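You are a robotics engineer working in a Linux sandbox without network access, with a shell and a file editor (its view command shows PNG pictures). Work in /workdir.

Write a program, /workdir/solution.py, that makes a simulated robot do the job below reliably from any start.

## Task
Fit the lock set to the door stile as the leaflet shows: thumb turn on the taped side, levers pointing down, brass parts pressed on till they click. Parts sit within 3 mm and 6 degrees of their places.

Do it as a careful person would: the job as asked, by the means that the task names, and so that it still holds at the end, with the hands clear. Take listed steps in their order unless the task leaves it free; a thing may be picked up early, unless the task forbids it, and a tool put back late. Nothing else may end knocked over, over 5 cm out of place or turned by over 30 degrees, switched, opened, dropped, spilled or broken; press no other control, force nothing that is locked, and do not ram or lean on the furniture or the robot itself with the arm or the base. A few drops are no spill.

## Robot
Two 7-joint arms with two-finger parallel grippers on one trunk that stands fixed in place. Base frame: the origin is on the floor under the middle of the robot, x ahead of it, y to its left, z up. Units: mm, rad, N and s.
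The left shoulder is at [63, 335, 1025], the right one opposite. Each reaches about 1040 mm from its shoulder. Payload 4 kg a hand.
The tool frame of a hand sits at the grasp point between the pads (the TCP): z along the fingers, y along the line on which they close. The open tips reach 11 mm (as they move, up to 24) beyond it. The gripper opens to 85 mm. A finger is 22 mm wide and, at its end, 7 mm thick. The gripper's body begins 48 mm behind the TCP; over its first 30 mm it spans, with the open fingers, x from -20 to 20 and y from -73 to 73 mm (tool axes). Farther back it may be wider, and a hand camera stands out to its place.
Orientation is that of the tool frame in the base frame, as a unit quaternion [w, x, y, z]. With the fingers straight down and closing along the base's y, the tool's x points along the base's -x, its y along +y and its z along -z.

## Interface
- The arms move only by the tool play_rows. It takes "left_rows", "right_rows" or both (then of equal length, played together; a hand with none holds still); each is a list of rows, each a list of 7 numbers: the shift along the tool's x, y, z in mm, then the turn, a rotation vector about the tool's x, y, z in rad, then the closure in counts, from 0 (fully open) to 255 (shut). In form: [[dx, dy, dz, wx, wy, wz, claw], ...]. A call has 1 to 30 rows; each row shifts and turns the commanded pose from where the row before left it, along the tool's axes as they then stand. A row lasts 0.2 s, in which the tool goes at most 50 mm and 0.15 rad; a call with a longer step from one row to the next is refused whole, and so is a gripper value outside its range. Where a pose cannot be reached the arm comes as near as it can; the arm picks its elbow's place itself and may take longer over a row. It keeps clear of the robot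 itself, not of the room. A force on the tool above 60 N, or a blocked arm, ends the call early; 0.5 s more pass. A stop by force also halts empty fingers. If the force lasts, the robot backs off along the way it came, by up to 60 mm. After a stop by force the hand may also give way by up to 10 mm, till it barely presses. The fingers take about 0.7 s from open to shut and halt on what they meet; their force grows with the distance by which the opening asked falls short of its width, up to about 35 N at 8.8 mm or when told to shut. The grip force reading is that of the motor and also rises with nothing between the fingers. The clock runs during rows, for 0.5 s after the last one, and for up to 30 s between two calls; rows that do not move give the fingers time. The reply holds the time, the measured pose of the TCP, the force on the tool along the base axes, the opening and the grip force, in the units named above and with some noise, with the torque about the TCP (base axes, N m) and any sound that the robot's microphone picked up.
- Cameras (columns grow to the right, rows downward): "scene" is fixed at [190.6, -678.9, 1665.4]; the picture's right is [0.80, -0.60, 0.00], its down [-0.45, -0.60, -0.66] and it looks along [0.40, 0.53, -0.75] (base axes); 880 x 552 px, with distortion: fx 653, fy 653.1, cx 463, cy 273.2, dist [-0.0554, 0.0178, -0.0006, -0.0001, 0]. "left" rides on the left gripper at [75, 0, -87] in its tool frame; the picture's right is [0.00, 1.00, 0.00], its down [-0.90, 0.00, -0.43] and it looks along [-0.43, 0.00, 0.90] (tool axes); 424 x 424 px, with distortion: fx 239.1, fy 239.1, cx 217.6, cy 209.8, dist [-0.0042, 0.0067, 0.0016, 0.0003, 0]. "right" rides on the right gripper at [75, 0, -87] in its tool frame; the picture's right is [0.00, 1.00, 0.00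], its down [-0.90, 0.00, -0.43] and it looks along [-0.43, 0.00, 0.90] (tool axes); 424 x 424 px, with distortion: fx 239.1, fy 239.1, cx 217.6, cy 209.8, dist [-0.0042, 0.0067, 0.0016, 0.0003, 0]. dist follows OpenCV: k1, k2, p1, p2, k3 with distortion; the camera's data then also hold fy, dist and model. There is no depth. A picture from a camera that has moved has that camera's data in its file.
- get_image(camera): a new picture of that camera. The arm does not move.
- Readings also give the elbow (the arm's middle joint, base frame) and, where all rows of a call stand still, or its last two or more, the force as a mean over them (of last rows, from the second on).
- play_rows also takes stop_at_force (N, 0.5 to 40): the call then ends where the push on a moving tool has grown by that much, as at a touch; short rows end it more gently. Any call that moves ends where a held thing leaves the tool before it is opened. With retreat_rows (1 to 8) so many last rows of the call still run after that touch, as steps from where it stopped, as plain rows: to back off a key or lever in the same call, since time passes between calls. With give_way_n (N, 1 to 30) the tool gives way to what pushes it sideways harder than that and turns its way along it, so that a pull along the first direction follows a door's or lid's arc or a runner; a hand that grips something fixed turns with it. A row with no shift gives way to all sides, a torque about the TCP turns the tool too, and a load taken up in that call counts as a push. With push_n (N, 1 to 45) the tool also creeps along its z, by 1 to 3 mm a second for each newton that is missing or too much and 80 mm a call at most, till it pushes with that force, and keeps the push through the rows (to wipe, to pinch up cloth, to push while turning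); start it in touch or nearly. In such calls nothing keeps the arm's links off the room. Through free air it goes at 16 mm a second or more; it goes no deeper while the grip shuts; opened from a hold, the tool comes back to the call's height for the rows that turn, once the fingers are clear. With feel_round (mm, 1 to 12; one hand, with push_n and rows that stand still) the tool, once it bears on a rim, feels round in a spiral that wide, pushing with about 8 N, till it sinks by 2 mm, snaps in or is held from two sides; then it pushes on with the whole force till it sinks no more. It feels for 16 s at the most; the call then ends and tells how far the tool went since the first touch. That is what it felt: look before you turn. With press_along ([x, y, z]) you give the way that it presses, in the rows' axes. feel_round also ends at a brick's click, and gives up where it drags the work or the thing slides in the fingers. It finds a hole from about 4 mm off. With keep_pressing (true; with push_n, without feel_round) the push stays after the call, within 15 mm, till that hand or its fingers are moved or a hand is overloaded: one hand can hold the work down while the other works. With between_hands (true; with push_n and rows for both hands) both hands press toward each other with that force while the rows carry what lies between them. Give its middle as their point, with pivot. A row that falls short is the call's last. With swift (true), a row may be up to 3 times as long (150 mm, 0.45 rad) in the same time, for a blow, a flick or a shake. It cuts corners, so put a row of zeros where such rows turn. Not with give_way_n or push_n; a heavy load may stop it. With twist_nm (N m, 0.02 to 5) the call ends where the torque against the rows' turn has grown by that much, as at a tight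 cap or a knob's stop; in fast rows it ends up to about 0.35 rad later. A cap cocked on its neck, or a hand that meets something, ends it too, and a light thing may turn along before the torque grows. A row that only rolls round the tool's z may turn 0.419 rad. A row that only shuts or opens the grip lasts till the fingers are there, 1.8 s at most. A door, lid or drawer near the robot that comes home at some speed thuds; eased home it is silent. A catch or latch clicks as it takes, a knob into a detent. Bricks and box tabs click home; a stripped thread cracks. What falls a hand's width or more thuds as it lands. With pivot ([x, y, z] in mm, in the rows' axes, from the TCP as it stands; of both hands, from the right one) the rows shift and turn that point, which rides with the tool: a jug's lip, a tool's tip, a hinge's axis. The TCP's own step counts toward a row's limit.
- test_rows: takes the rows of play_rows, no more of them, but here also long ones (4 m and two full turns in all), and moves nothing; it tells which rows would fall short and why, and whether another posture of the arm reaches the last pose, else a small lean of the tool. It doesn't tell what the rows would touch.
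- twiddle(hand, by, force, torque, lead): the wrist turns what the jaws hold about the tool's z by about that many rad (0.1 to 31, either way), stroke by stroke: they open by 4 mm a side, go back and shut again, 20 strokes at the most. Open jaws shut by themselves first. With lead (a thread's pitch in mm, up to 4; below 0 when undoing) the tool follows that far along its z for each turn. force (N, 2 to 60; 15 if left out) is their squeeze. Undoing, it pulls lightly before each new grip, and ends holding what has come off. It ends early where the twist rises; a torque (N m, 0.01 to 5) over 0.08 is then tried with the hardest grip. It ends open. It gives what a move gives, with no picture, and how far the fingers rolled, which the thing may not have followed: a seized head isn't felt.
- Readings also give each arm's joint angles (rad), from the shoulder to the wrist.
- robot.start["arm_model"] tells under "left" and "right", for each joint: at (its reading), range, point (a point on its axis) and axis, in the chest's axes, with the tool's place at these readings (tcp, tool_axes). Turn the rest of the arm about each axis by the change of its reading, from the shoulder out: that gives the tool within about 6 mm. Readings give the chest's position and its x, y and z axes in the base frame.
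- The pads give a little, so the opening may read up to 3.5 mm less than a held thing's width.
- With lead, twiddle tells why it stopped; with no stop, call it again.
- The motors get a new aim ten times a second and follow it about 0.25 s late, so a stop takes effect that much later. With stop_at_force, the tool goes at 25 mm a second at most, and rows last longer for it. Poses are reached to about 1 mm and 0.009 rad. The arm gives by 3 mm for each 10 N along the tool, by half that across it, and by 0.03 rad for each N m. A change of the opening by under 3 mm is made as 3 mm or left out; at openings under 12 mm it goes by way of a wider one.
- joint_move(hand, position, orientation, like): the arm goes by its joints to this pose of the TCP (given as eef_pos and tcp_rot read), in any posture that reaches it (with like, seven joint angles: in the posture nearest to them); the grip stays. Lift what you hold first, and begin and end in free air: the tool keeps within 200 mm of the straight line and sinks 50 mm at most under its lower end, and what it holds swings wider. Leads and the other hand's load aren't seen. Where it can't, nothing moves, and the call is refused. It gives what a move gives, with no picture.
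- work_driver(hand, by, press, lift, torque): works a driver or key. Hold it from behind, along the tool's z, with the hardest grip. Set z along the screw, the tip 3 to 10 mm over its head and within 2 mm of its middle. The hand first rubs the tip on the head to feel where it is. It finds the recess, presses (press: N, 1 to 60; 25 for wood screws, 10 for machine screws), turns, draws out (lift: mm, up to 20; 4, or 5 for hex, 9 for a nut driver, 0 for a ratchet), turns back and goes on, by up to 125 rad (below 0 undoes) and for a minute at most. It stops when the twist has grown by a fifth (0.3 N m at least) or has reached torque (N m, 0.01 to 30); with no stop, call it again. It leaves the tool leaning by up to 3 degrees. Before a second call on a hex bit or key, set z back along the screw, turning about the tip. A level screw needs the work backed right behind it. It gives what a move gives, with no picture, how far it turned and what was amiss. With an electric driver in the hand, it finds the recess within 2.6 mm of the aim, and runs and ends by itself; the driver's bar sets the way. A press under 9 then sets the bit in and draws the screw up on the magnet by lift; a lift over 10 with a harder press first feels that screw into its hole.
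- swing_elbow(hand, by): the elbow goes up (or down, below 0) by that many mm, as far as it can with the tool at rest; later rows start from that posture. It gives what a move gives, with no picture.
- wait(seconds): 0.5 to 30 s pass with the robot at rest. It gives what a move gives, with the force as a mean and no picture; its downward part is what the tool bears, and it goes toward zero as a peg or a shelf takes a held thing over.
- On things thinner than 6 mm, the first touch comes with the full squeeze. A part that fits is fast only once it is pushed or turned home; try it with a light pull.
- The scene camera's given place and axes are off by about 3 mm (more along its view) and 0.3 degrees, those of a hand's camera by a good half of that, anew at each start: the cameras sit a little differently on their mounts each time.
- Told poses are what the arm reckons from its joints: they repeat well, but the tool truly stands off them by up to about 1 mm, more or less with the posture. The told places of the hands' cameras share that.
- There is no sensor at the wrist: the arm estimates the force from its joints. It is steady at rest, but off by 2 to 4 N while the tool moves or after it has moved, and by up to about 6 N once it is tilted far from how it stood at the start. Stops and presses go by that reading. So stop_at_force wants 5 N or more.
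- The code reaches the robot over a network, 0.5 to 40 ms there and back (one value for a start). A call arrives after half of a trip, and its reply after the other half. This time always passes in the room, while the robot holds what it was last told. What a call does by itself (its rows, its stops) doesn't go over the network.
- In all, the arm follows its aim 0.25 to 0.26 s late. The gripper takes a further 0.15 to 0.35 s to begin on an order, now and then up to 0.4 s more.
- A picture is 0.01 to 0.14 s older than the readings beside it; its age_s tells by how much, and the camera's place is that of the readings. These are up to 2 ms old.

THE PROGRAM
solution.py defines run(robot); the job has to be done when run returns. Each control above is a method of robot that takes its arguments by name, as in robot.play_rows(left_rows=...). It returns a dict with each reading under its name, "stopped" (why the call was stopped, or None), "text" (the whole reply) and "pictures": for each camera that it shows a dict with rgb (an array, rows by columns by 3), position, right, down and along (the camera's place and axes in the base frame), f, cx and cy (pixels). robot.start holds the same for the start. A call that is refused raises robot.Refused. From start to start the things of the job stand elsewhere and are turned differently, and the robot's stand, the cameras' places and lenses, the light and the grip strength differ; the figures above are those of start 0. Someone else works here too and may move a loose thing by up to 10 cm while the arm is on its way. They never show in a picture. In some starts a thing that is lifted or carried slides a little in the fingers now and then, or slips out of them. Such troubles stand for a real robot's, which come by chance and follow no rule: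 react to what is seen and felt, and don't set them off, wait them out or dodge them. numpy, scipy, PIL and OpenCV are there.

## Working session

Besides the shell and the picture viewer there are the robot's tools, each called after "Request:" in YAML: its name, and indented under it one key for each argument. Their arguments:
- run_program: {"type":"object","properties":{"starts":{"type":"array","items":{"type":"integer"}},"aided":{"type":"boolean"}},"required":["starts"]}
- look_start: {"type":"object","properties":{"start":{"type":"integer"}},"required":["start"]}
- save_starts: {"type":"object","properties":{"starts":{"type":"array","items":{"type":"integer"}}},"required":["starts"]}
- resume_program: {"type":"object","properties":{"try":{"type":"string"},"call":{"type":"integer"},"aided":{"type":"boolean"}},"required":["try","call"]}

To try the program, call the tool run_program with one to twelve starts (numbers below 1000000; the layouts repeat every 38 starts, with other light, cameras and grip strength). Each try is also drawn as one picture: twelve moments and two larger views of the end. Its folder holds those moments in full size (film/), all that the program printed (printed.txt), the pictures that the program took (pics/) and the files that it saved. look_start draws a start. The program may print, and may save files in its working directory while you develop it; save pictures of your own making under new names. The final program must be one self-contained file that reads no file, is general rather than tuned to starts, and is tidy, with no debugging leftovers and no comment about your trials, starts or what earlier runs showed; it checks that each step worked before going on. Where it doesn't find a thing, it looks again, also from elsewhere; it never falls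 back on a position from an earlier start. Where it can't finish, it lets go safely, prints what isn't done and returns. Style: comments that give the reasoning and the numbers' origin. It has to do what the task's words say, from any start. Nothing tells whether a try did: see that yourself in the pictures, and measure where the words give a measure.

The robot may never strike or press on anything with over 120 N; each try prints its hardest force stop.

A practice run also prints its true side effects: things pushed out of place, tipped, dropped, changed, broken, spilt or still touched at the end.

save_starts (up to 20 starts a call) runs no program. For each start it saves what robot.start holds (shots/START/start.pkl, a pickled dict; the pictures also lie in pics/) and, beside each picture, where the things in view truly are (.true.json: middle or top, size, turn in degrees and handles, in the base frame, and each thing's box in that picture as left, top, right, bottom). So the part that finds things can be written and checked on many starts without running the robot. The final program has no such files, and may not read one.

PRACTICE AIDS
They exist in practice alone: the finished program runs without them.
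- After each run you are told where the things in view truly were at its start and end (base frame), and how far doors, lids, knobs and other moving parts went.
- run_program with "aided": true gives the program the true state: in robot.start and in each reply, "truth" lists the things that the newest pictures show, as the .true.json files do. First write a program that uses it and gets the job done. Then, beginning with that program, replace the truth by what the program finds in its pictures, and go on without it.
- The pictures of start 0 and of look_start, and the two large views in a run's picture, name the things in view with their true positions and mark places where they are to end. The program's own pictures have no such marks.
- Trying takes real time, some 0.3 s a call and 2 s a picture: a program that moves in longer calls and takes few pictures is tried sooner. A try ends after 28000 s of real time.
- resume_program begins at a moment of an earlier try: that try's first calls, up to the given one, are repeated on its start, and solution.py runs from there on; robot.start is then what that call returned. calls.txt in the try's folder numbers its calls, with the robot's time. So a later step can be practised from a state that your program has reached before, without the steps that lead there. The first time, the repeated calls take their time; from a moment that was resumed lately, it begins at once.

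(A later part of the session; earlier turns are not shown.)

```bash
cd /workdir && grep -v "sight lever\|sight stile\|sight rose" runs/057_start563/log.txt | cut -c1-230 | head -150
```

```text
   2   929 do ======== left lever cpu 2
   2   929  pick 
   2   929   pick -> 7.0 right #11 z[ 0.2  0.1 -1. ]
   3   935   travel -> left [ 380.  390. 1150.] q[-1.4  0.3 -1.5  1.5  0.3  1.6  2.5]
   5   938   travel -> right [566. 213. 885.] q[ 0.8  1.1  0.   0.6  0.   1.2 -0.3]
   7   939   refresh -> ('pic0', (array([610.6, 221.6, 739.4]), 32), [([610.0, 220.0, 749.0], -148.0, 90), ([533.0, -136.0, 749.0], 178.0, 90)])
  11   944   refresh -> ('pic1', (array([610.9, 221. , 738.8]), 32), [([610.0, 220.0, 749.0], -148.0, 90), ([533.0, -136.0, 749.0], 178.0, 90)])
  13   949   creep -> False right at [586.4 228.3 765.9] F[-1.5  0.3  0. ] w30.7
  18   953   grasp -> width 18.9 F[ 0.3  1.5 -1.2] off [-0.  0.  0.] [0.  0.2 0. ]
  20   957  pick -> right w19 #11
  20   957  hand_over 
  24   967    # right joint_move thud stopped (right hand): the held thing left the tool; the commanded pose is now the measured one
  24   967  PRINT left lever: it slipped out of the fingers
  24   967  recover 
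  27   970  find [429.2 266.6 876.6]
  30   987   travel -> right [ 380. -390. 1150.] q[-1.4  0.2 -1.5  1.5  0.2  1.6  2.5]
  32   991   travel -> left [ 463.  301. 1058.] q[-0.7  0.6 -1.1  1.4  0.3  1.6  2. ]
  34   992  find -> (array([466.3, 362.2]), 1, [([465.0, 363.0, 749.0], 177.0, 90), ([533.0, -136.0, 749.0], 178.0, 90)])
  34   992  pick 
  34   992   pick -> 9.3 right #88 z[ 0.6 -0.  -0.8]
  35  1000   travel -> left [ 380.  390. 1150.] q[-1.4  0.2 -1.5  1.5  0.2  1.6  2.5]
  39  1022   travel -> right [376. 349. 868.] q[ 1.2  1.3 -1.   0.5  1.5  1.6 -1.7]
  41  1023   refresh -> ('pic3', (array([466.3, 362.8, 739.7]), -3), [([465.0, 363.0, 749.0], 177.0, 90), ([533.0, -136.0, 749.0], 178.0, 90)])
  45  1030   refresh -> ('pic4', (array([466.5, 362.8, 739.3]), -3), [([465.0, 363.0, 749.0], 177.0, 90), ([533.0, -136.0, 749.0], 178.0, 90)])
  47  1034   creep -> False right at [442.9 345.  767.5] F[-1.8 -0.6 -1.9] w31.1
  50  1037   grasp -> width 18.9 F[-2.7  0.5 -1.7] off [-0.4  0.  -0. ] [0.  0.1 0. ]
  52  1041  pick -> right w19 #88
  52  1041  hand_over 
  53  1049   travel -> right [441. 247. 881.] q[ 0.5  1.2 -1.1  1.8  2.3  1.2  0.1]
  54  1060   travel -> left [442. 364. 881.] q[-0.9  0.9 -0.5  1.7 -0.4  1.2 -1.1]
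  56  1062   held_pose pic5 w18.9 off [-3.4  0.3 -1.7] [ 0.1 -0.4  0.1] [0.68, 0.68] err [ 1.9 -1.1  0.6] tilt 42/42
  59  1067   creep -> False left at [441.5 296.7 837.9] F[0.1 0.1 1.8] w30.3
  70  1078   grasp -> width 18.9 F[-1.2 -1.2  1.6] off [-0.2  0.  -0. ] [0.  0.1 0. ]
  75  1090   travel -> right [ 380. -390. 1150.] q[-1.4  0.2 -1.5  1.5  0.2  1.6  2.5]
  75  1090  insert left w19 #3
  75  1090    REFUSED it found no way there; nothing moved left [-0.86, 0.95, -0.52, 1.84, -0.5, 0.99, -1.04] [-0.86, 1.26, -0.73, 1.53, -0.52, 1.15, 2.3] [-1.36, 0.24, -1.48, 1.47, 0.25, 1.65, 2.55]
  77  1101   travel -> left [532. 259. 864.] q[-0.9  1.3 -0.8  1.5 -0.5  1.1  2.3]
  84  1115   travel -> right [398. 159. 899.] q[ 0.9  1.  -0.8  1.9  1.9  1.6 -0.2]
  89  1118   held_pose pic8 w18.9 off [-1.1 -0.1  0.6] [ 0.  -0.1  0. ] [0.77, 0.77] err [ 0.7  1.  -0.9] tilt 90/90
  94  1121   held_pose pic10 w18.9 off [-0.9 -0.2  1.4] [ 0. -0.  0.] [0.81, 0.81] err [ 0.9  0.  -1.5] tilt 90/90
 104  1130   tare -> [ 2.3 -1.5 -1.4] [ 0.3 -0.2 28.4] [0.3 0.2 0.4] F[0. 0. 0.] w18.9 [('l', 101.0), ('s', 99.0)]
 105  1132   creep -> False [ 0.  -0.   2.7] [0.3 0.2 0.4] F[-0.5 -0.3  0.6] w18.9 [('l', 82.0), ('s', 99.0)]
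 105  1132   centre_spindle [ 0.  -0.   2.7] [0.3 0.2 0.4] F[-0.5 -0.3  0.6] w18.9 [('l', 82.0), ('s', 99.0)]
 114  1142   centre_spindle -> [-0.8  5.9  2. ] [ 0.3  0.2 -0. ] F[-0.9 -0.7  0.3] w19.2 [('l', 80.0), ('s', 99.0)]
 115  1145   push -> 24 [-1.2  6.3 -0.3] [0.4 0.3 0. ] F[ 0.5 -1.4  1.4] w18.9 [('l', 78.0), ('s', 99.0)]
 116  1148   push -> 38 [-2.2  9.6 -6. ] [ 1.   0.6 -0.1] F[ 4.3 -5.  29.7] w19.2 [('l', 78.0), ('s', 99.0)]
 118  1152  secure 
 119  1153   travel -> right [398. 131. 899.] q[ 0.9  1.  -0.8  2.   1.9  1.6 -0.3]
 123  1163   travel -> right [453. 200. 959.] q[ 0.9  1.  -0.8  0.9  1.3  1.7  2.3]
 126  1173   travel -> right [496. 173. 980.] q[ 0.7  1.  -0.8  0.7  0.9  1.6 -0.4]
 128  1174   stands_out pic13 lost [0.12, 0.08] ([489.0, 233.0, 749.0], -87.0, 90)
 128  1174  find [531.9 128.8 864.2]
 130  1184   travel -> right [ 380. -390. 1150.] q[-1.4  0.2 -1.5  1.5  0.2  1.6  2.5]
 132  1189   travel -> left [ 532.  215. 1058.] q[-0.4  0.5 -0.7  1.3  0.   1.3  1.3]
 134  1190  find -> (array([489.4, 231.9]), 1, [([489.0, 233.0, 749.0], -87.0, 90), ([533.0, -136.0, 749.0], 178.0, 90)])
 134  1190  pick 
 134  1190   pick -> 9.3 right #132 z[ 0.2  0.  -1. ]
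 135  1200   travel -> left [ 380.  390. 1150.] q[-1.4  0.2 -1.5  1.5  0.2  1.6  2.5]
 137  1208   travel -> right [476. 206. 887.] q[ 0.7  1.  -0.8  0.9  0.9  1.3  0.2]
 139  1209   refresh -> ('pic15', (array([488.1, 233.3, 738.9]), 93), [([489.0, 233.0, 749.0], -87.0, 90), ([533.0, -136.0, 749.0], 178.0, 90)])
 143  1216   refresh -> ('pic16', (array([488.6, 232.9, 738.6]), 93), [([489.0, 233.0, 749.0], -87.0, 90), ([533.0, -136.0, 749.0], 178.0, 90)])
 145  1220   creep -> False right at [503.5 208.6 767.7] F[-1.1  0.1 -1.1] w30.7
 148  1223   grasp -> width 18.5 F[-1.1 -0.1 -0.4] off [ 0.4  0.  -0.4] [ 0.   0.2 -0. ]
 150  1226  pick -> right w19 #132
 150  1226  hand_over 
 152  1232   travel -> right [441. 247. 881.] q[ 0.6  1.  -0.9  1.9  2.3  1.  -0.2]
 153  1244   travel -> left [404. 364. 892.] q[-0.7  0.8  0.   1.8 -0.7  1.4 -1.4]
 155  1245   held_pose pic17 w18.5 off [-1.8 -0.1 -2.1] [-0.1 -0.3 -0.1] [0.67, 0.67] err [ 2.5  0.4 -0.1] tilt 51/50
 158  1251   creep -> False left at [400.1 294.7 849.8] F[-1.1  1.3  1.4] w30.7
 162  1255   grasp -> width 18.9 F[ 1.2 -1.5  2.6] off [-0.1  0.  -0.2] [0.  0.2 0. ]
 167  1268   travel -> right [ 380. -390. 1150.] q[-1.4  0.2 -1.5  1.5  0.3  1.6  2.5]
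 167  1268  insert left w19 #3
 167  1268    REFUSED it found no way there; nothing moved left [-0.59, 0.83, -0.03, 1.96, -0.8, 1.22, -1.32] [-1.05, 1.46, -1.33, 1.53, 0.2, 1.05, 1.7] [-1.36, 0.25, -1.49, 1.47, 0.26, 1.65, 2.53]
 170  1280   travel -> left [532. 259. 864.] q[-1.   1.6 -1.3  1.5  0.2  1.1  1.7]
 177  1294   travel -> right [398. 159. 899.] q[ 0.9  1.  -0.8  1.9  1.9  1.6 -0.2]
 182  1296   held_pose pic20 w18.9 off [-1.5 -0.1 -0.3] [0.  0.8 0. ] [0.75, 0.75] err [ 0.8 -0.  -1.1] tilt 90/90
 187  1300   held_pose pic22 w18.9 off [-1.2 -0.2 -0. ] [0.  0.7 0. ] [0.8, 0.8] err [ 1.3 -0.  -1.2] tilt 90/90
 197  1309   tare -> [ 1.7 -1.3 -2.5] [ 0.6  0.5 28. ] [ 0.2 -0.2 -0. ] F[0. 0. 0.] w18.9 [('l', 78.0), ('s', 99.0)]
 198  1311   creep -> False [ 1.  -0.1  3.6] [ 0.1 -0.3 -0. ] F[ 1.2 -1.9  0.5] w18.9 [('l', 78.0), ('s', 99.0)]
 198  1311   centre_spindle [ 1.  -0.1  3.6] [ 0.1 -0.3 -0. ] F[ 1.2 -1.9  0.5] w18.9 [('l', 78.0), ('s', 99.0)]
 207  1321   centre_spindle -> [0.9 6.1 2.4] [ 0.  -0.2  0.2] F[ 2.3 -1.5  0.2] w18.9 [('l', 78.0), ('s', 99.0)]
 208  1323   push -> 24 [ 0.3  6.4 -0. ] [ 0.  -0.2  0.2] F[ 1.8 -0.8  1.6] w18.9 [('l', 78.0), ('s', 99.0)]
 209  1326   push -> 38 [  0.4   7.3 -13.2] [ 0.  -0.1  0.1] F[ 3.3 -5.1 20.6] w18.9 [('l', 78.0), ('s', 99.0)]
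 211  1330  secure 
 212  1331   travel -> right [398. 131. 899.] q[ 0.9  1.  -0.8  2.   1.9  1.6 -0.3]
 216  1342   travel -> right [453. 200. 959.] q[ 0.9  1.  -0.8  0.9  1.3  1.7  2.3]
 219  1351   travel -> right [496. 173. 980.] q[ 0.7  1.  -0.8  0.7  0.9  1.6 -0.4]
 221  1352   stands_out pic25 lost [0.09, 0.08] ([609.0, 207.0, 749.0], -103.0, 90)
 221  1352  find [531.9 128.8 864.2]
 223  1362   travel -> right [ 380. -390. 1150.] q[-1.4  0.2 -1.5  1.5  0.3  1.6  2.5]
 225  1367   travel -> left [ 532.  215. 1058.] q[-0.6  0.6 -1.2  1.3  0.3  1.4  1.1]
 227  1368  find -> (array([609.1, 205.5]), 0, [([609.0, 207.0, 749.0], -103.0, 90), ([533.0, -136.0, 749.0], 178.0, 90)])
 227  1368  pick 
 227  1368   pick -> 15.7 left #12 z[-0.1 -0.4 -0.9]
 228  1375   travel -> left [598. 244. 879.] q[-0.6  1.1 -1.2  1.3  0.6  1.3  1.3]
 230  1376   refresh -> ('pic27', (array([609.3, 206.2, 739.7]), 78), [([609.0, 207.0, 749.0], -103.0, 90), ([533.0, -136.0, 749.0], 178.0, 90)])
 234  1382   refresh -> ('pic28', (array([609.6, 206.4, 739.7]), 78), [([609.0, 207.0, 749.0], -103.0, 90), ([533.0, -136.0, 749.0], 178.0, 90)])
 236  1386   creep -> False left at [587.5 199.  767.4] F[-1.5 -0.4  3.1] w31.1
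 242  1392   grasp -> width 18.9 F[ 1.9 -1.1  0.2] off [-0.3  0.  -0.1] [ 0.  -0.1  0. ]
 244  1395  pick -> left w19 #12
 244  1395  set_down 
 244  1395   pick -> 7.1 right #15 z[ 0.4  0.  -0.9]
 245  1401   travel -> left [457. 221. 879.] q[-0.4  1.1 -1.2  1.5  0.7  1.6  2.2]
 247  1404   creep -> False [-114.1  -65.    42.4] [-0.2  0.3 90. ] F[ 2.8 -2.3  1.6] w18.9 [('l', 78.0), ('s', 99.0)]
 249  1408  pick 
 249  1408   pick -> 7.1 right #15 z[ 0.4  0.  -0.9]
 250  1412   travel -> left [ 380.  390. 1150.] q[-1.4  0.2 -1.5  1.5  0.2  1.6  2.5]
 252  1426   travel -> right [355. 221. 879.] q[ 1.1  0.9 -0.4  1.3  0.8  1.1 -1.7]
 254  1427   refresh -> ('pic29', (array([421.3, 203.1, 739.3]), 0), [([420.0, 203.0, 749.0], 180.0, 90), ([533.0, -136.0, 749.0], 178.0, 90)])
 258  1433   refresh -> ('pic30', (array([421.1, 202.7, 739.1]), 0), [([420.0, 203.0, 749.0], 180.0, 90), ([533.0, -136.0, 749.0], 178.0, 90)])
 260  1438   creep -> False right at [402.5 221.7 767.5] F[-1.6  1.2 -1.8] w30.3
 263  1440   grasp -> width 18.9 F[-1.6  1.  -2.2] off [ 0.1  0.  -0.5] [0.  0.2 0. ]
 265  1444  pick -> right w19 #15
 265  1444  hand_over 
 267  1450   travel -> right [441. 247. 881.] q[ 0.5  1.2 -1.2  1.8  2.3  1.2 -2.5]
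 269  1457   travel -> left [505. 325. 935.] q[-0.8  0.8 -0.5  1.6 -0.5  1.3  0.9]
 271  1458   held_pose pic31 w18.9 off [ 0.9  0.1 -3.1] [0.2 0.2 0.3] [0.69, 0.7] err [-1.2 -0.6  1.6] tilt 60/59
 274  1463   creep -> False left at [503.3 258.2 891.1] F[-1.   0.5  3.2] w30.3
 280  1469   grasp -> width 18.9 F[ 1.8  0.5 -0.6] off [-0.4  0.  -0.2] [0. 0. 0.]
 285  1489   travel -> right [ 380. -390. 1150.] q[-1.4  0.2 -1.5  1.5  0.2  1.6  2.5]
 285  1489  insert left w19 #3
 286  1496   travel -> left [532. 259. 864.] q[-0.5  1.1 -0.   1.6 -1.   1.5  2.7]
 292  1507   travel -> right [318. 138. 929.] q[ 1.3  0.8 -0.5  1.9  1.6  1.4  1.3]
 297  1510   held_pose pic34 w18.9 off [-1.9 -0.   1.1] [ 0. -0.  0.] [0.74, 0.74] err [ 0.3  0.8 -2.1] tilt 90/90
 302  1514   held_pose pic36 w18.9 off [-2.5 -0.1  0.4] [-0.   0.3  0. ] [0.74, 0.74] err [ 0.6  1.2 -1.6] tilt 90/90
 312  1523   tare -> [ 1.8  0.1 -0.5] [ 0.3 -0.3 27.5] [0.2 0.2 0.3] F[0. 0. 0.] w18.9 [('l', 78.0), ('s', 99.0)]
 313  1526   creep -> False [ 0.6 -0.   3.5] [0.3 0.4 0.2] F[1.  1.9 3.2] w18.9 [('l', 78.0), ('s', 99.0)]
 313  1526   centre_spindle [ 0.6 -0.   3.5] [0.3 0.4 0.2] F[1.  1.9 3.2] w18.9 [('l', 78.0), ('s', 99.0)]
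 322  1536   centre_spindle -> [-0.4  5.1  1.8] [-0.2  0.2  0.1] F[0.2 1.  0. ] w18.9 [('l', 78.0), ('s', 99.0)]
 323  1539   push -> 24 [ 0.2  5.8 -0.3] [0.  0.1 0.1] F[ 1.6 -0.8  1.2] w18.9 [('l', 78.0), ('s', 99.0)]
 324  1542   push -> 38 [ -0.9   7.  -11.5] [0.3 0.4 0.1] F[ 1.8 -2.4 18.4] w18.9 [('l', 78.0), ('s', 99.0)]
 326  1546  secure 
 327  1550   travel -> right [453. 200. 959.] q[ 0.9  1.  -0.8  0.9  1.2  1.6  2.3]
 329  1550   stands_out pic37 -3.1 [0.27, 0.18] ([539.0, 156.0, 798.0], -112.0, 96)
 331  1554   travel -> left [532. 290. 862.] q[-0.7  1.3 -0.3  1.4 -0.9  1.6  2.6]
 337  1560   tare -> [ 2.5 -2.4  1.3] left at [530.6 223.5 862.2] F[0. 0. 0.] w0.0
 338  1561   creep -> False left at [529.9 208.7 861.5] F[-1.8  0.7 -0.3] w0.0
 339  1564   push -> 24 left at [530.5 184.9 861.7] F[-1.   1.3  0.5] w0.0
 340  1568   push -> 38 left at [530.  154.8 861.1] F[-3.4  8.8 -0.2] w0.0
 341  1574   rub -> 10 {'circling': 2.5} left at [530.6 154.8 861. ] F[-2.2  9.1  0.5] w0.0
 342  1576   push -> 24 left at [530.2 154.9 860.9] F[-1.3  3.6  0. ] w0.0
 343  1579   push -> 38 left at [530.6 154.8 861.2] F[-1.5  4.7  0.5] w0.0
 344  1582  secure 
 345  1583   travel -> right [453. 200. 959.] q[ 0.9  1.  -0.8  0.9  1.2  1.6  2.3]
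 347  1584   stands_out pic39 -2.6 [0.5, 0.32] ([541.0, 159.0, 796.0], -135.0, 92)
 349  1586   travel -> left [532. 290. 862.] q[-0.7  1.3 -0.4  1.4 -0.9  1.6  2.6]
 354  1592   tare -> [ 3.1 -1.6 -0.5] left at [531.1 223.5 861.7] F[0. 0. 0.] w0.0
 355  1593   creep -> False left at [530.9 208.1 861.6] F[-1.4 -0.7  0.8] w0.0
 356  1596   push -> 24 left at [530.6 183.3 862.2] F[-1.3  0.6  2. ] w0.0
 357  1600   push -> 38 left at [530.3 154.7 861.8] F[-4.6  9.4  2.4] w0.0
```

View /workdir/runs/057_start563/film.png

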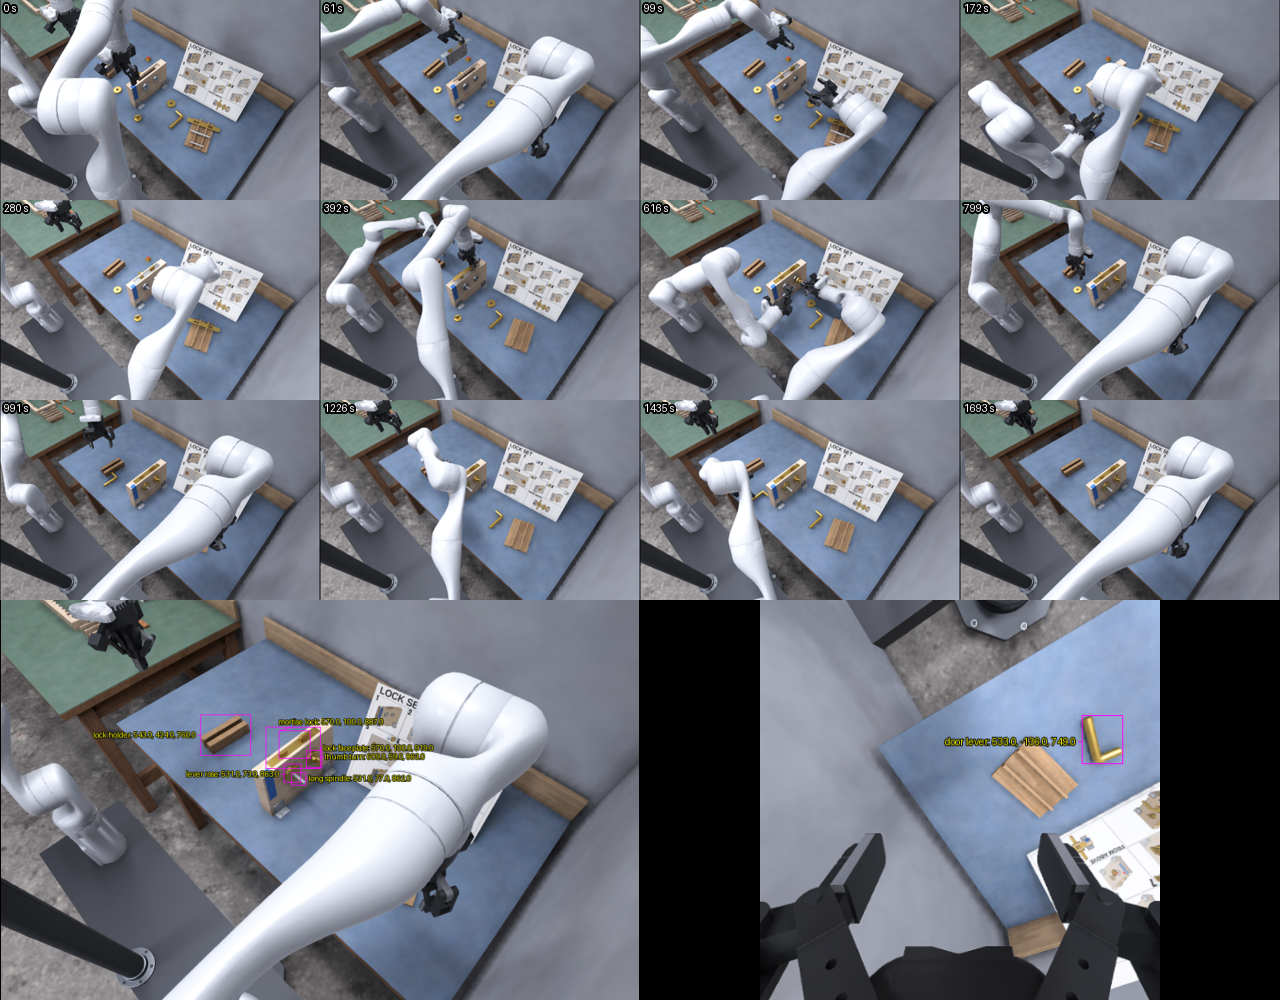

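```bash
cd /workdir && cat src/a_geom.py src/f_find.py
```

```text
import copy
import functools
import itertools
import re

import cv2
import numpy as np
from scipy import ndimage
from scipy.sparse.csgraph import dijkstra
from scipy.spatial.distance import cdist
from scipy.spatial.transform import Rotation

# ---------------------------------------------------------------------------
# Geometry.  A pose is a 4 x 4 matrix; lengths are in mm, angles in rad.
# ---------------------------------------------------------------------------

X, Y, Z = np.eye(3)
DEG = np.pi / 180


def unit(v):
    v = np.asarray(v, float)
    return v / np.linalg.norm(v, axis=-1, keepdims=True)


def pose(at=(0, 0, 0), axes=None):
    T = np.eye(4)
    T[:3, 3] = at
    if axes is not None:
        T[:3, :3] = axes
    return T


def shift(x=0.0, y=0.0, z=0.0):
    return pose((x, y, z))


def turn(axis, angle=1.0):
    return pose(axes=Rotation.from_rotvec(np.asarray(axis, float) * angle).as_matrix())


def rolls(count):
    return [turn(Z, 2 * np.pi * i / count) for i in range(count)]


def aim(at, z, x):
    """The pose at `at` whose z axis is `z` and whose x axis lies nearest to `x`."""
    z = unit(z)
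    x = unit(x - z * np.dot(x, z))
    return pose(at, np.column_stack([x, np.cross(z, x), z]))


def inv(T):
    return pose(-T[:3, :3].T @ T[:3, 3], T[:3, :3].T)


def apply(T, points):
    return np.asarray(points, float) @ T[:3, :3].T + T[:3, 3]


def rotvec(T):
    return Rotation.from_matrix(T[:3, :3]).as_rotvec()


def yaw_of(T):
    return np.arctan2(T[1, 0], T[0, 0])


def gap(A, B):
    """Distance and angle between two poses."""
    D = inv(A) @ B
    return np.linalg.norm(D[:3, 3]), np.linalg.norm(rotvec(D))


def blend(A, B, share):
    """The pose that lies `share` of the way from A to B."""
    T = A @ turn(rotvec(inv(A) @ B), share)
    T[:3, 3] += share * (B[:3, 3] - A[:3, 3])
    return T


# ---------------------------------------------------------------------------
# Finding.  Colour tells roughly where a thing may lie, its edges tell exactly.
# ---------------------------------------------------------------------------

def ramp(values, low, high):
    """0 at `low`, 1 at `high`."""
    return np.clip((values - low) / (high - low), 0, 1)


def level_grid(xs, ys, z):
    return np.stack([*np.meshgrid(xs, ys), np.full((len(ys), len(xs)), float(z))], -1)


def spaced(points, count):
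    """Some of the points, each as far as can be from those before it."""
    chosen, far = [], -np.linalg.norm(points - points.mean(0), axis=1)
    for _ in range(count):
        chosen.append(points[far.argmax()])
        away = np.linalg.norm(points - chosen[-1], axis=1)
        far = away if len(chosen) == 1 else np.minimum(far, away)
    return np.array(chosen)


def edge_points(model):
    return np.vstack([points for solid in model for points, _ in solid.edges(1e3 * (X + Y + Z), 3.0)])


def tints(rgb):
    """Warmth (red over blue) and yellowness (green over both); shade hardly changes them."""
    red, green, blue = np.moveaxis(np.log(rgb + 10), -1, 0)
    blue = np.where(rgb[..., 2] > 248, np.maximum(blue, 2 * green - red), blue)  # glare cuts blue off first
    return np.stack([red - blue, 2 * green - red - blue], -1)


def on_bench(stile, points, margin):
    """Which points lie over the bench, at least `margin` from its edges."""
    level = apply(inv(stile), points)[..., :2]
    return np.all((level > BENCH.low[:2] + margin) & (level < BENCH.high[:2] - margin), axis=-1)


class Chart:
    """A view laid flat on the bench, with what its colours say.

    Against the blue bench, steel has a warmth of 0.15 to 0.3, the more the bluer the bench comes
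    out, and wood at least 0.2 above that.  Yellowness is 0 for steel, 0.07 for wood, up to 0.5 for
    brass and under -0.15 for red.  The maps hold 1 for yes, -1 for no and 0 where the bench isn't seen.
    """

    CELL = 2.0

    def __init__(self, view, stile, screens):
        self.view, self.screens = view, screens
        self.corner = stile[:2, 3] - (500, 800)
        points = level_grid(*(self.corner[i] + np.arange(0, size, self.CELL) for i, size in enumerate((1100, 1600))), BENCH_Z)
        self.seen = on_bench(stile, points, 5)
        self.seen[self.seen] = view.sees(points[self.seen], screens)
        tint = tints(view.colours(view.project(points)))
        shown = tint[self.seen] if self.seen.any() else np.zeros((1, 2))
        bench = np.median(shown[shown[:, 0] <= np.percentile(shown[:, 0], 10) + 0.06], axis=0)
        warmth, yellow = np.moveaxis(tint - bench, -1, 0)
        steel = np.clip(0.11 - 0.5 * bench[0], 0.15, 0.3)
        thing = ramp(warmth, 0.32 * steel, 0.7 * steel)
        wood = ramp(warmth - steel, 0.12, 0.25) * ramp(np.abs(yellow - 0.09 * warmth), 0.2, 0.1)
        shares = {"thing": thing, "metal": thing * (1 - wood), "red": ramp(yellow, -0.05, -0.15)}
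        self.maps = {name: ((2 * share - 1) * self.seen).astype(np.float32) for name, share in shares.items()}
        # Places to search: every 3 mm, as a spindle is 6 mm wide.
        places = level_grid(*(self.corner[i] + np.arange(0, size, 3.0) for i, size in enumerate((1100, 1600))), BENCH_Z)
        self.places = places[on_bench(stile, places, 0)]

    def read(self, name, points):
        eye = self.view.eye
        stretch = (eye[2] - BENCH_Z) / np.maximum(eye[2] - points[..., 2:], 1)
        cells = np.rint((eye[:2] + (points[..., :2] - eye[:2]) * stretch - self.corner) / self.CELL).astype(int)
        rows, columns = self.seen.shape
        return self.maps[name][np.clip(cells[..., 1], 0, rows - 1), np.clip(cells[..., 0], 0, columns - 1)]


class Lie:
    """One way for a model to lie: its pose T over a spot on the bench, and probes in and round it.

    Its outline from above repeats `repeats` times in a turn (0: it is round); `twins` are the
    turns (degrees) among which its edges then decide.  `stand` is the height of the wooden thing
    that bears it, if any, and `wood` the share of its surround which that fills; `askew` is by how
    many mm and degrees something may prop it up.
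    """

    def __init__(self, model, T, repeats=1, twins=(0,), stand=0.0, wood=0.0, askew=0.1):
        self.model, self.T, self.twins = posed(model, T), T, twins
        self.stand, self.wood, self.askew = stand, wood, askew
        self.colour = "metal" if stand else "thing"
        corners = edge_points(self.model)
        low, high = corners.min(0) - 12, corners.max(0) + 12
        points = level_grid(np.arange(low[0], high[0]), np.arange(low[1], high[1]), 0)
        overhead = 1e6 * Z
        covered = hidden(self.model, np.eye(4), overhead, points - Z)
        for z in np.arange(max(low[2], 0), high[2], 3.0):
            points[hidden(self.model, np.eye(4), overhead, points * (1, 1, 0) + z * Z), 2] = z
        inward = ndimage.distance_transform_edt(covered)
        outward, nearest = ndimage.distance_transform_edt(~covered, return_indices=True)
        points[..., 2] = points[..., 2][tuple(nearest)]
        self.inner = spaced(points[(inward >= 3) & (inward <= 5)], 40)
        # Brass throws a coloured halo on the bench, so the outer probes keep well off it.
        self.outer = spaced(points[np.abs(outward - (7 if stand else 10)) <= 1], 40)
        # Neighbouring turns differ by 5 mm at the far end.
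        step = 5 / np.linalg.norm(self.inner[:, :2], axis=1).max()
        self.yaws = np.arange(0, 2 * np.pi / repeats, step) if repeats else [0.0]
        self.slide = max(8, 0.2 * np.ptp(corners[:, 0]))  # a long thing's place is least sure along it

    def likeness(self, chart, places, yaw):
        """-1 to 1 for each place: the colour is found within the outline and not round it.

        Up to a third of the probes may be out of sight without loss.
        """
        inner, outer = (chart.read(self.colour, places[:, None] + apply(turn(Z, yaw), probes))
                        for probes in (self.inner, self.outer))
        inner, outer = (values.mean(1) / np.maximum((values != 0).mean(1), 2 / 3) for values in (inner, outer))
        return (inner - outer) / 2

    def guesses(self, chart, count):
        """The likeliest spots (poses on the bench)."""
        places = chart.places
        scores, yaws = np.zeros(len(places)), np.zeros(len(places))
        for yaw in self.yaws:
            probes = apply(turn(Z, yaw), self.inner[:4])
            keep = np.flatnonzero(chart.read(self.colour, places + probes[0]) > 0.3)
            keep = keep[chart.read(self.colour, places[keep, None] + probes).mean(1) > 0.2]
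            score = self.likeness(chart, places[keep], yaw)
            better = score > scores[keep]
            scores[keep[better]], yaws[keep[better]] = score[better], yaw
        for _ in range(count):
            best = scores.argmax()
            if scores[best] < 0.35:
                return
            yield pose(places[best]) @ turn(Z, yaws[best])
            scores[np.linalg.norm(places - places[best], axis=1) < 25] = 0

    def centred(self, chart, spot):
        """The middle of the nearby spots that fit the colours best; highlights don't mislead this."""
        places = spot[:3, 3] + spread(self.slide, 8, 0, 1.0)[:, :3, 3] @ spot[:3, :3].T
        yaws = yaw_of(spot) + (self.yaws[1] * np.linspace(-1.5, 1.5, 7) if len(self.yaws) > 1 else np.zeros(1))
        scores = np.array([self.likeness(chart, places, yaw) for yaw in yaws])
        weights = np.exp((scores - scores.max()) / 0.03)
        place = np.average(places, 0, weights.sum(0))
        return pose((*place[:2], BENCH_Z)) @ turn(Z, np.average(yaws, 0, weights.sum(1)))

    def measure(self, chart, spot, twins):
        """Refine a spot; returns it with a score from 0 to 1, for edges and colour."""
        spot, found = self.centred(chart, spot), []
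        step = 10 * DEG if len(self.yaws) == 1 else 1 * DEG
        changes = spread(2, 2, 0, 1.0, [turn(Z, a * step) for a in (0, -1, 1)])
        for twin in twins:
            T = scan(self.model, spot @ turn(Z, twin * DEG), [chart.view], changes, chart.screens)
            # One view tells height and tilt poorly, so they are left free only if it doesn't fit as it is.
            for askew in sorted({0.1, self.askew}):
                found.append(fit(self.model, T, [chart.view], (2, 2, max(askew, 0.7), askew, askew, 5), max(askew, 3.0), chart.screens))
                if found[-1][1] > 0.78:
                    break
        spot, share = max(found, key=lambda item: item[1])
        return spot, share * self.likeness(chart, spot[None, :3, 3], yaw_of(spot))[0]

    def odds(self, chart, spot):
        """A weight that decides between like lies on and off a stand, by the wood seen round the spot."""
        probes = apply(spot, self.outer * (1, 1, 0) + self.stand * Z)
        wood = np.mean(chart.read("thing", probes) - chart.read("metal", probes)) / 2
        return 0.6 + min(0.6 * wood / self.wood, 0.6) if self.stand else 1.0

    def shown(self, chart, spot):
        """The share of the thing that the chart would show at a spot."""
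        return np.mean(chart.read("thing", apply(spot, self.inner)) != 0)


def stile_guesses(view):
    """Places where the level of the stile's top shows a dark slot between two light wooden rims."""
    points = level_grid(np.arange(200, 1100, 2.0), np.arange(-600, 600, 2.0), STILE_TOP)
    rgb = view.colours(view.project(points))
    light = np.log(rgb[..., 0] + 20)
    rim = cv2.blur(light, (100, 3))
    merit = np.minimum(np.roll(rim, 8, 0), np.roll(rim, -8, 0)) - cv2.blur(light, (50, 4))
    merit *= cv2.blur(view.sees(points).astype(np.float32), (100, 20)) > 0.5
    merit *= cv2.blur(tints(rgb)[..., 0], (100, 20)) > 0.03
    for _ in range(2):
        i, j = np.unravel_index(merit.argmax(), merit.shape)
        merit[max(i - 15, 0):i + 15, max(j - 40, 0):j + 40] = 0
        yield pose(points[i, j])


def find_stile(views):
    """The stile's pose and the share of its outline that lies on edges."""
    changes = spread(24, 6, 0, 2, [turn(Z, a * DEG) for a in (0, -2, 2, -4, 4)])
    return max((fit(STILE, scan(STILE, T, [view], changes), views, (3, 3, 0.3, 0.05, 0.05, 3), reach=4)
                for view in views for T in stile_guesses(view)), key=lambda found: found[1])


def find_leaflet(charts, stile):
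    """The leaflet's pose, or None: paper lies just within its lower and side edges, bench just outside."""
    along, up = np.linspace(-200, 200, 17), np.linspace(20, 200, 6)
    inner = apply(SHEET_FRAME, [(0, y, 12) for y in along] + [(0, s * 200, z) for s in (1, -1) for z in up])
    outer = apply(SHEET_FRAME, [(0, y, -12) for y in along] + [(0, s * 226, z) for s in (1, -1) for z in up])
    places = apply(stile, level_grid(np.arange(0, 400, 8), np.arange(-520, 520, 8), -180).reshape(-1, 3))
    best = 0.6, None
    for yaw in np.arange(-30, 31, 3) * DEG:
        score = 0
        for chart in charts:
            paper, bench = (chart.read("thing", places[:, None] + apply(turn(Z, yaw), probes)) for probes in (inner, outer))
            score += ((paper > 0.5) & (bench < -0.5)).mean(1) - 0.5 * (paper < -0.5).mean(1)
        best = max(best, (score.max(), pose(places[score.argmax()]) @ turn(Z, yaw)), key=lambda item: item[0])
    if best[1] is None:
        return None
    views, screens = [chart.view for chart in charts], charts[0].screens
    T = scan(LEAFLET, best[1], views, spread(12, 12, 0, 2, [turn(Z, a * DEG) for a in (0, -1, 1, -2, 2)]), screens)
    return fit(LEAFLET, T, views, (4, 4, 0.5, 0.1, 1, 1), 3.0, screens)[0]
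```

```bash
cd /workdir && cat src/g_parts.py; python -c "import pyflakes" ; python -m pycodestyle --version; awk '{ if (length($0) > 130) n++ } END {print n, "lines over 130"}' src/*.py; awk '{ if (length($0) > 120) n++ } END {print n, "lines over 120"}' src/*.py
```

```text
# ---------------------------------------------------------------------------
# The parts: how they lie, how they are held and how they go in.
# Each goes in along the -z of its own frame.
# ---------------------------------------------------------------------------

def fingertips(at, down, axes, width):
    """The pose with these axes at which the fingers, going `down`, reach as far as `at`.

    A leaning finger leads with a corner, so `at` moves toward that: 8 of 11 mm at 30 degrees.
    """
    slope = axes[:, 0] @ down
    aside = 8 * np.clip(slope / 0.5, -1, 1)
    tip = at - down * (11 - abs(aside)) * abs(slope) - aside * axes[:, 0]
    return pose(tip, axes) @ shift(z=-tip_reach(width))


class Grip:
    """The tool's pose T in a part's frame; a `final` grip can put the part in its place.

    `reach` is its pose at the part on the bench; it differs if the part swings square in the fingers.
    """

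    def __init__(self, T, width, cost, final, reach=None):
        self.T, self.width, self.cost, self.final = T, width, cost, final
        self.reach = T if reach is None else reach


def pinches(at, down, across, width, leans=(0, 12, -12, 23, -23, 34, -34, 45, -45), cost=0.0, final=False):
    """Grips that close along `across` and lean about it, with the camera on either side.

    Upright is best; else the camera sees more from the upper side of the leaning hand.
    """
    grips = []
    for lean, flip in itertools.product(leans, (1, -1)):
        axes = (aim((0, 0, 0), down, flip * np.cross(across, down)) @ turn(Y, flip * lean * DEG))[:3, :3]
        extra = 0.012 * abs(lean) + 0.5 * (abs(lean) > 40) + 0.2 * (flip * lean < 0)
        grips.append(Grip(fingertips(np.array(at, float), down, axes, width), width, cost + extra, final))
    return grips


def buttons(at, width=0, closing=(Y, -X)):
    """Ways to set the finger tips down on a part's outer side."""
    return [grip for across in closing for grip in pinches(at, -Z, across, width, (0, 15, -15, 30, -30))]


class Kind:
    """
    lies, falls: how it is laid out, and how else it may come to lie once it has fallen
    turns: the turns that leave it the same
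    entry: how far from its place it is held before it goes in, about 5 mm short of any touch
    short: how far from its place the fingers have to let go
    buttons: how it is pressed home
    clicks: whether it snaps on
    peek: how far aside it is first held, where it would hide the stile from the hand's camera
    least: the lowest score at which a sighting counts
    """

    def __init__(self, name, model, lies, falls=(), grips=(), turns=(np.eye(4),), entry=0.0, short=0.0,
                 buttons=(), clicks=True, peek=0.0, least=0.45):
        self.name, self.model, self.lies, self.falls, self.grips, self.turns = name, model, lies, list(falls), grips, turns
        self.entry, self.short, self.buttons, self.clicks, self.peek, self.least = entry, short, buttons, clicks, peek, least
        self.balls = np.column_stack([spaced(edge_points(model), 40), np.full(40, 3.0)])
        self.mouth = entry - 5 + self.balls[:, 2].min()  # how far from its place its front first touches


class Part:
    def __init__(self, kind):
        self.kind = kind
        self.at = self.lie = None  # its pose and how it lies, while it is on the bench
        self.arm = self.grip = self.held = None  # `held` is its pose in the tool frame
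        self.place = None  # its pose in the stile's frame, once it is in
        self.last = None  # where it was last known to be
        self.disturbed = self.clicked = self.done = False
        self.pressed = False  # whether it has been pushed all the way, with nothing heard to come loose since
        self.misses = 0  # tries to pass it on or put it in since it was gripped, or to push it home since
        self.failures = []  # the arms and grips with which taking it up went wrong
        self.doubted = False  # whether the fingers last shut on nothing, so that it may lie lower than it seemed

    @property
    def spot(self):
        return self.at @ inv(self.lie.T)

    @property
    def lies(self):
        """How it may lie.  From above a rose looks alike either way up, so that is left for the hand to find out."""
        if self.kind.name == "rose":
            return [self.lie or self.kind.lies[0]]
        return self.kind.lies + self.kind.falls * self.disturbed

    def off(self, place):
        """Where the hand has it, in the frame of its place."""
        return (inv(place) @ self.arm.at @ self.held)[:3, 3]

    def brought(self, place, height):
        """The hand's aim that brings it to a height over its place, by what the arm is measured to lack."""
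        return pose((height - self.off(place)[2]) * place[:3, 2]) @ self.arm.aimed


RAIL_TOP = 20.0
UPSIDE_DOWN = turn(X, np.pi)
# Finger tips on the stile's top, 6 mm to either side of the faceplate and between latch and bolt.
ASTRIDE = buttons((-2.5, 0, 1), 36, [Y])


def spindle_kind(name, model, half, thickness, short):
    """Held at its outer end by a hand that leans outward; between the rails the fingers go deep."""
    lying = [aim((0, 0, z + thickness / 2), X, Z) for z in (RAIL_TOP, 0)]
    return Kind(name, model, [Lie(model, lying[0], 2, stand=RAIL_TOP, wood=0.9)], [Lie(model, lying[1], 2, askew=5.0)],
                pinches((-8, 0, half - 2), -X, -Y, thickness, (30, 45), final=True)
                + pinches((1 - thickness / 2, 0, half - 7), -X, -Y, thickness, (20, 30), 0.6, final=True),
                [roll @ flip for roll in rolls(4) for flip in (np.eye(4), UPSIDE_DOWN)],
                entry=HALF_THICK + BOSS_HEIGHT + half + 5, short=short, buttons=buttons((0, 0, half)), clicks=False, least=0.55)


def tipped(model, radius, rim_height, top_radius, top_height, roll=0.0):
    """A disc with a knob that lies on its side, on the disc's front edge and the knob's end."""
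    slant = np.arctan2(radius - top_radius, top_height - rim_height)
    T = turn(Y, np.pi / 2 + slant) @ shift(-radius, 0, -rim_height) @ turn(Z, roll)
    return Lie(model, T, askew=3.0)


def rim_pinches(radius, across):
    """Grips on the rim of a disc that lies face down or on its side."""
    return (pinches((0, 0, 8), Z, across, 2 * radius, (0, 15, -15))
            + [grip for side in (1, -1) for grip in pinches(6 * side * np.cross(across, Z) + 4 * Z, side * np.cross(across, Z), across, 2 * radius)])


def lever_pinches(down):
    """Grips on a lever that lies flat: on its handle, also a little askew as that is round, or on its neck."""
    grips = pinches(NECK * Z - 60 * X + 7.5 * down, down, Z, 18.8) + pinches(20 * Z + 7.5 * down, down, X, 18.8, cost=1.0)
    for askew in (turn(X, a * DEG) for a in (14, -14)):
        grips += pinches(NECK * Z - 70 * X + 3 * apply(askew, down), apply(askew, down), askew[:3, 2], 18.8, cost=1.5)
    return grips


def blade_pinches():
    """Grips on the thumb turn's blade.  In a tight corner the hand comes 20 degrees askew; the
    blade then rises by 4 mm as it tips square."""
    grips = pinches((0, 0, 21), -Z, Y, 7.6, final=True)
    return grips + [Grip(grip.T, grip.width, grip.cost + 2.5, True, shift(z=32) @ turn(X, a * DEG) @ shift(z=-28) @ grip.T)
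                    for grip in grips for a in (20, -20)]


def flat_lock_pinches(down):
    """Grips on a lock that lies on its side: on the ends of its bolt or latch, or on a tip of its forend."""
    return (pinches((38.8, 0, 12.5) + 9 * down, down, X, 32, [0], 2.0)
            + pinches((-38.5, 0, 12.5) + 9 * down, down, X, 22, [0], 2.0)
            + [grip for x in (79, -79) for grip in pinches((x, 0, -1.5) + 9 * down, down, Z, 3, (0, 12, -12), 2.5)])


def make_kinds():
    lever_flat = [shift(z=9.4) @ aim((0, 0, 0), side * Y, X) @ shift(45, 0, -29) for side in (1, -1)]
    lever_propped = shift(45, 0, 3.7) @ turn(Y, -23 * DEG)  # on the socket's rim and the handle's end
    # On its side the lock rests on the forend and the case's bottom edge, 3.6 degrees off level.
    lock_flat = [shift(0, -side * 30, 12) @ turn(X, side * 86.4 * DEG) for side in (1, -1)]
    kinds = [
        Kind("lock", LOCK, [Lie(LOCK, shift(z=89), 2, (0, 180), stand=40, wood=0.45)],
             [Lie(LOCK, shift(z=81), 2, (0, 180))] + [Lie(LOCK + HUBS, T, askew=6.0) for T in lock_flat],
             pinches((37, 0, 1.5), -Z, Y, 9.6, (15, -15, 25, -25, 35, -35, 45, -45), final=True)
             + flat_lock_pinches(Y) + flat_lock_pinches(-Y),
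             entry=90, buttons=buttons((0, 0, 0)), clicks=False, peek=60, least=0.25),
        spindle_kind("long spindle", LONG_SPINDLE, 54, 8, short=5),
        spindle_kind("short spindle", SHORT_SPINDLE, 38, 6, short=14),
        Kind("faceplate", FACEPLATE, [Lie(FACEPLATE, shift(z=RAIL_TOP + 3), 2, (0, 180), stand=RAIL_TOP, wood=0.55)],
             [Lie(FACEPLATE, shift(z=3), 2, (0, 180))],
             pinches((42, 0, -6), -Z, Y, 24, (0, 15, -15, 25, -25), final=True)
             + pinches((0, 0, -6), -Z, Y, 24, (0, 15, -15, 25, -25), 0.4, final=True)
             + pinches((0, 0, -2.5), -Z, Y, 24, (0, 10, -10), 1.0, final=True),
             entry=25, short=8, buttons=buttons((-5, 0, 0)), least=0.5),
        Kind("indicator", INDICATOR, [Lie(INDICATOR, np.eye(4), 0)],
             [Lie(INDICATOR, shift(z=21) @ UPSIDE_DOWN, 0), tipped(INDICATOR, 20.1, 9.2, 11.8, 20.6)],
             pinches((0, 0, 10.4), -Z, Y, 24.2, final=True) + rim_pinches(20.1, Y), rolls(24),
             entry=20, buttons=buttons((0, 0, 21)), least=0.35),
        Kind("thumb turn", THUMB_TURN, [Lie(THUMB_TURN, np.eye(4), 0, range(0, 180, 30))],
             [tipped(THUMB_TURN, 20.1, 9.2, 3.8, 36.3, np.pi / 2), tipped(THUMB_TURN, 20.1, 9.2, 14.7, 36.3)],
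             blade_pinches() + rim_pinches(20.1, X) + rim_pinches(20.1, Y)
             + [grip for roll in rolls(12)[:6] for grip in pinches((0, 0, 1.8), -Z, roll[:3, 0], 40.2)], rolls(2),
             entry=20, buttons=buttons((0, 0, 36.3)), least=0.35),
        Kind("rose", ROSE, [Lie(ROSE, np.eye(4), 0)], [Lie(ROSE, shift(z=10) @ UPSIDE_DOWN, 0)],
             pinches((0, 0, 1.8), -Z, Y, 50.2, final=True) + pinches((0, 0, 8.2), Z, Y, 50.2), rolls(24),
             entry=37, buttons=buttons((0, 0, 10), 20)),
        # A lever is taken up by its handle and passed to the other hand, which holds it along the neck.
        Kind("lever", LEVER, [Lie(LEVER, T) for T in lever_flat], [Lie(LEVER, lever_propped, askew=6.0)],
             pinches((-3, 0, 21), -Z, Y, 18.8, (0, 15, -15), final=True)
             + [grip for side in (1, -1) for grip in lever_pinches(side * Y)],
             entry=28, buttons=buttons((-2, 0, 57)), least=0.3),
        Kind("rest", REST, [Lie(REST, np.eye(4), 2)], least=0.25)]
    return {kind.name: kind for kind in kinds}


11 lines over 130
46 lines over 120Traceback (most recent call last):
  File "<string>", line 1, in <module>
    import pyflakes
ModuleNotFoundError: No module named 'pyflakes'
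python3.13: No module named pycodestyle
```

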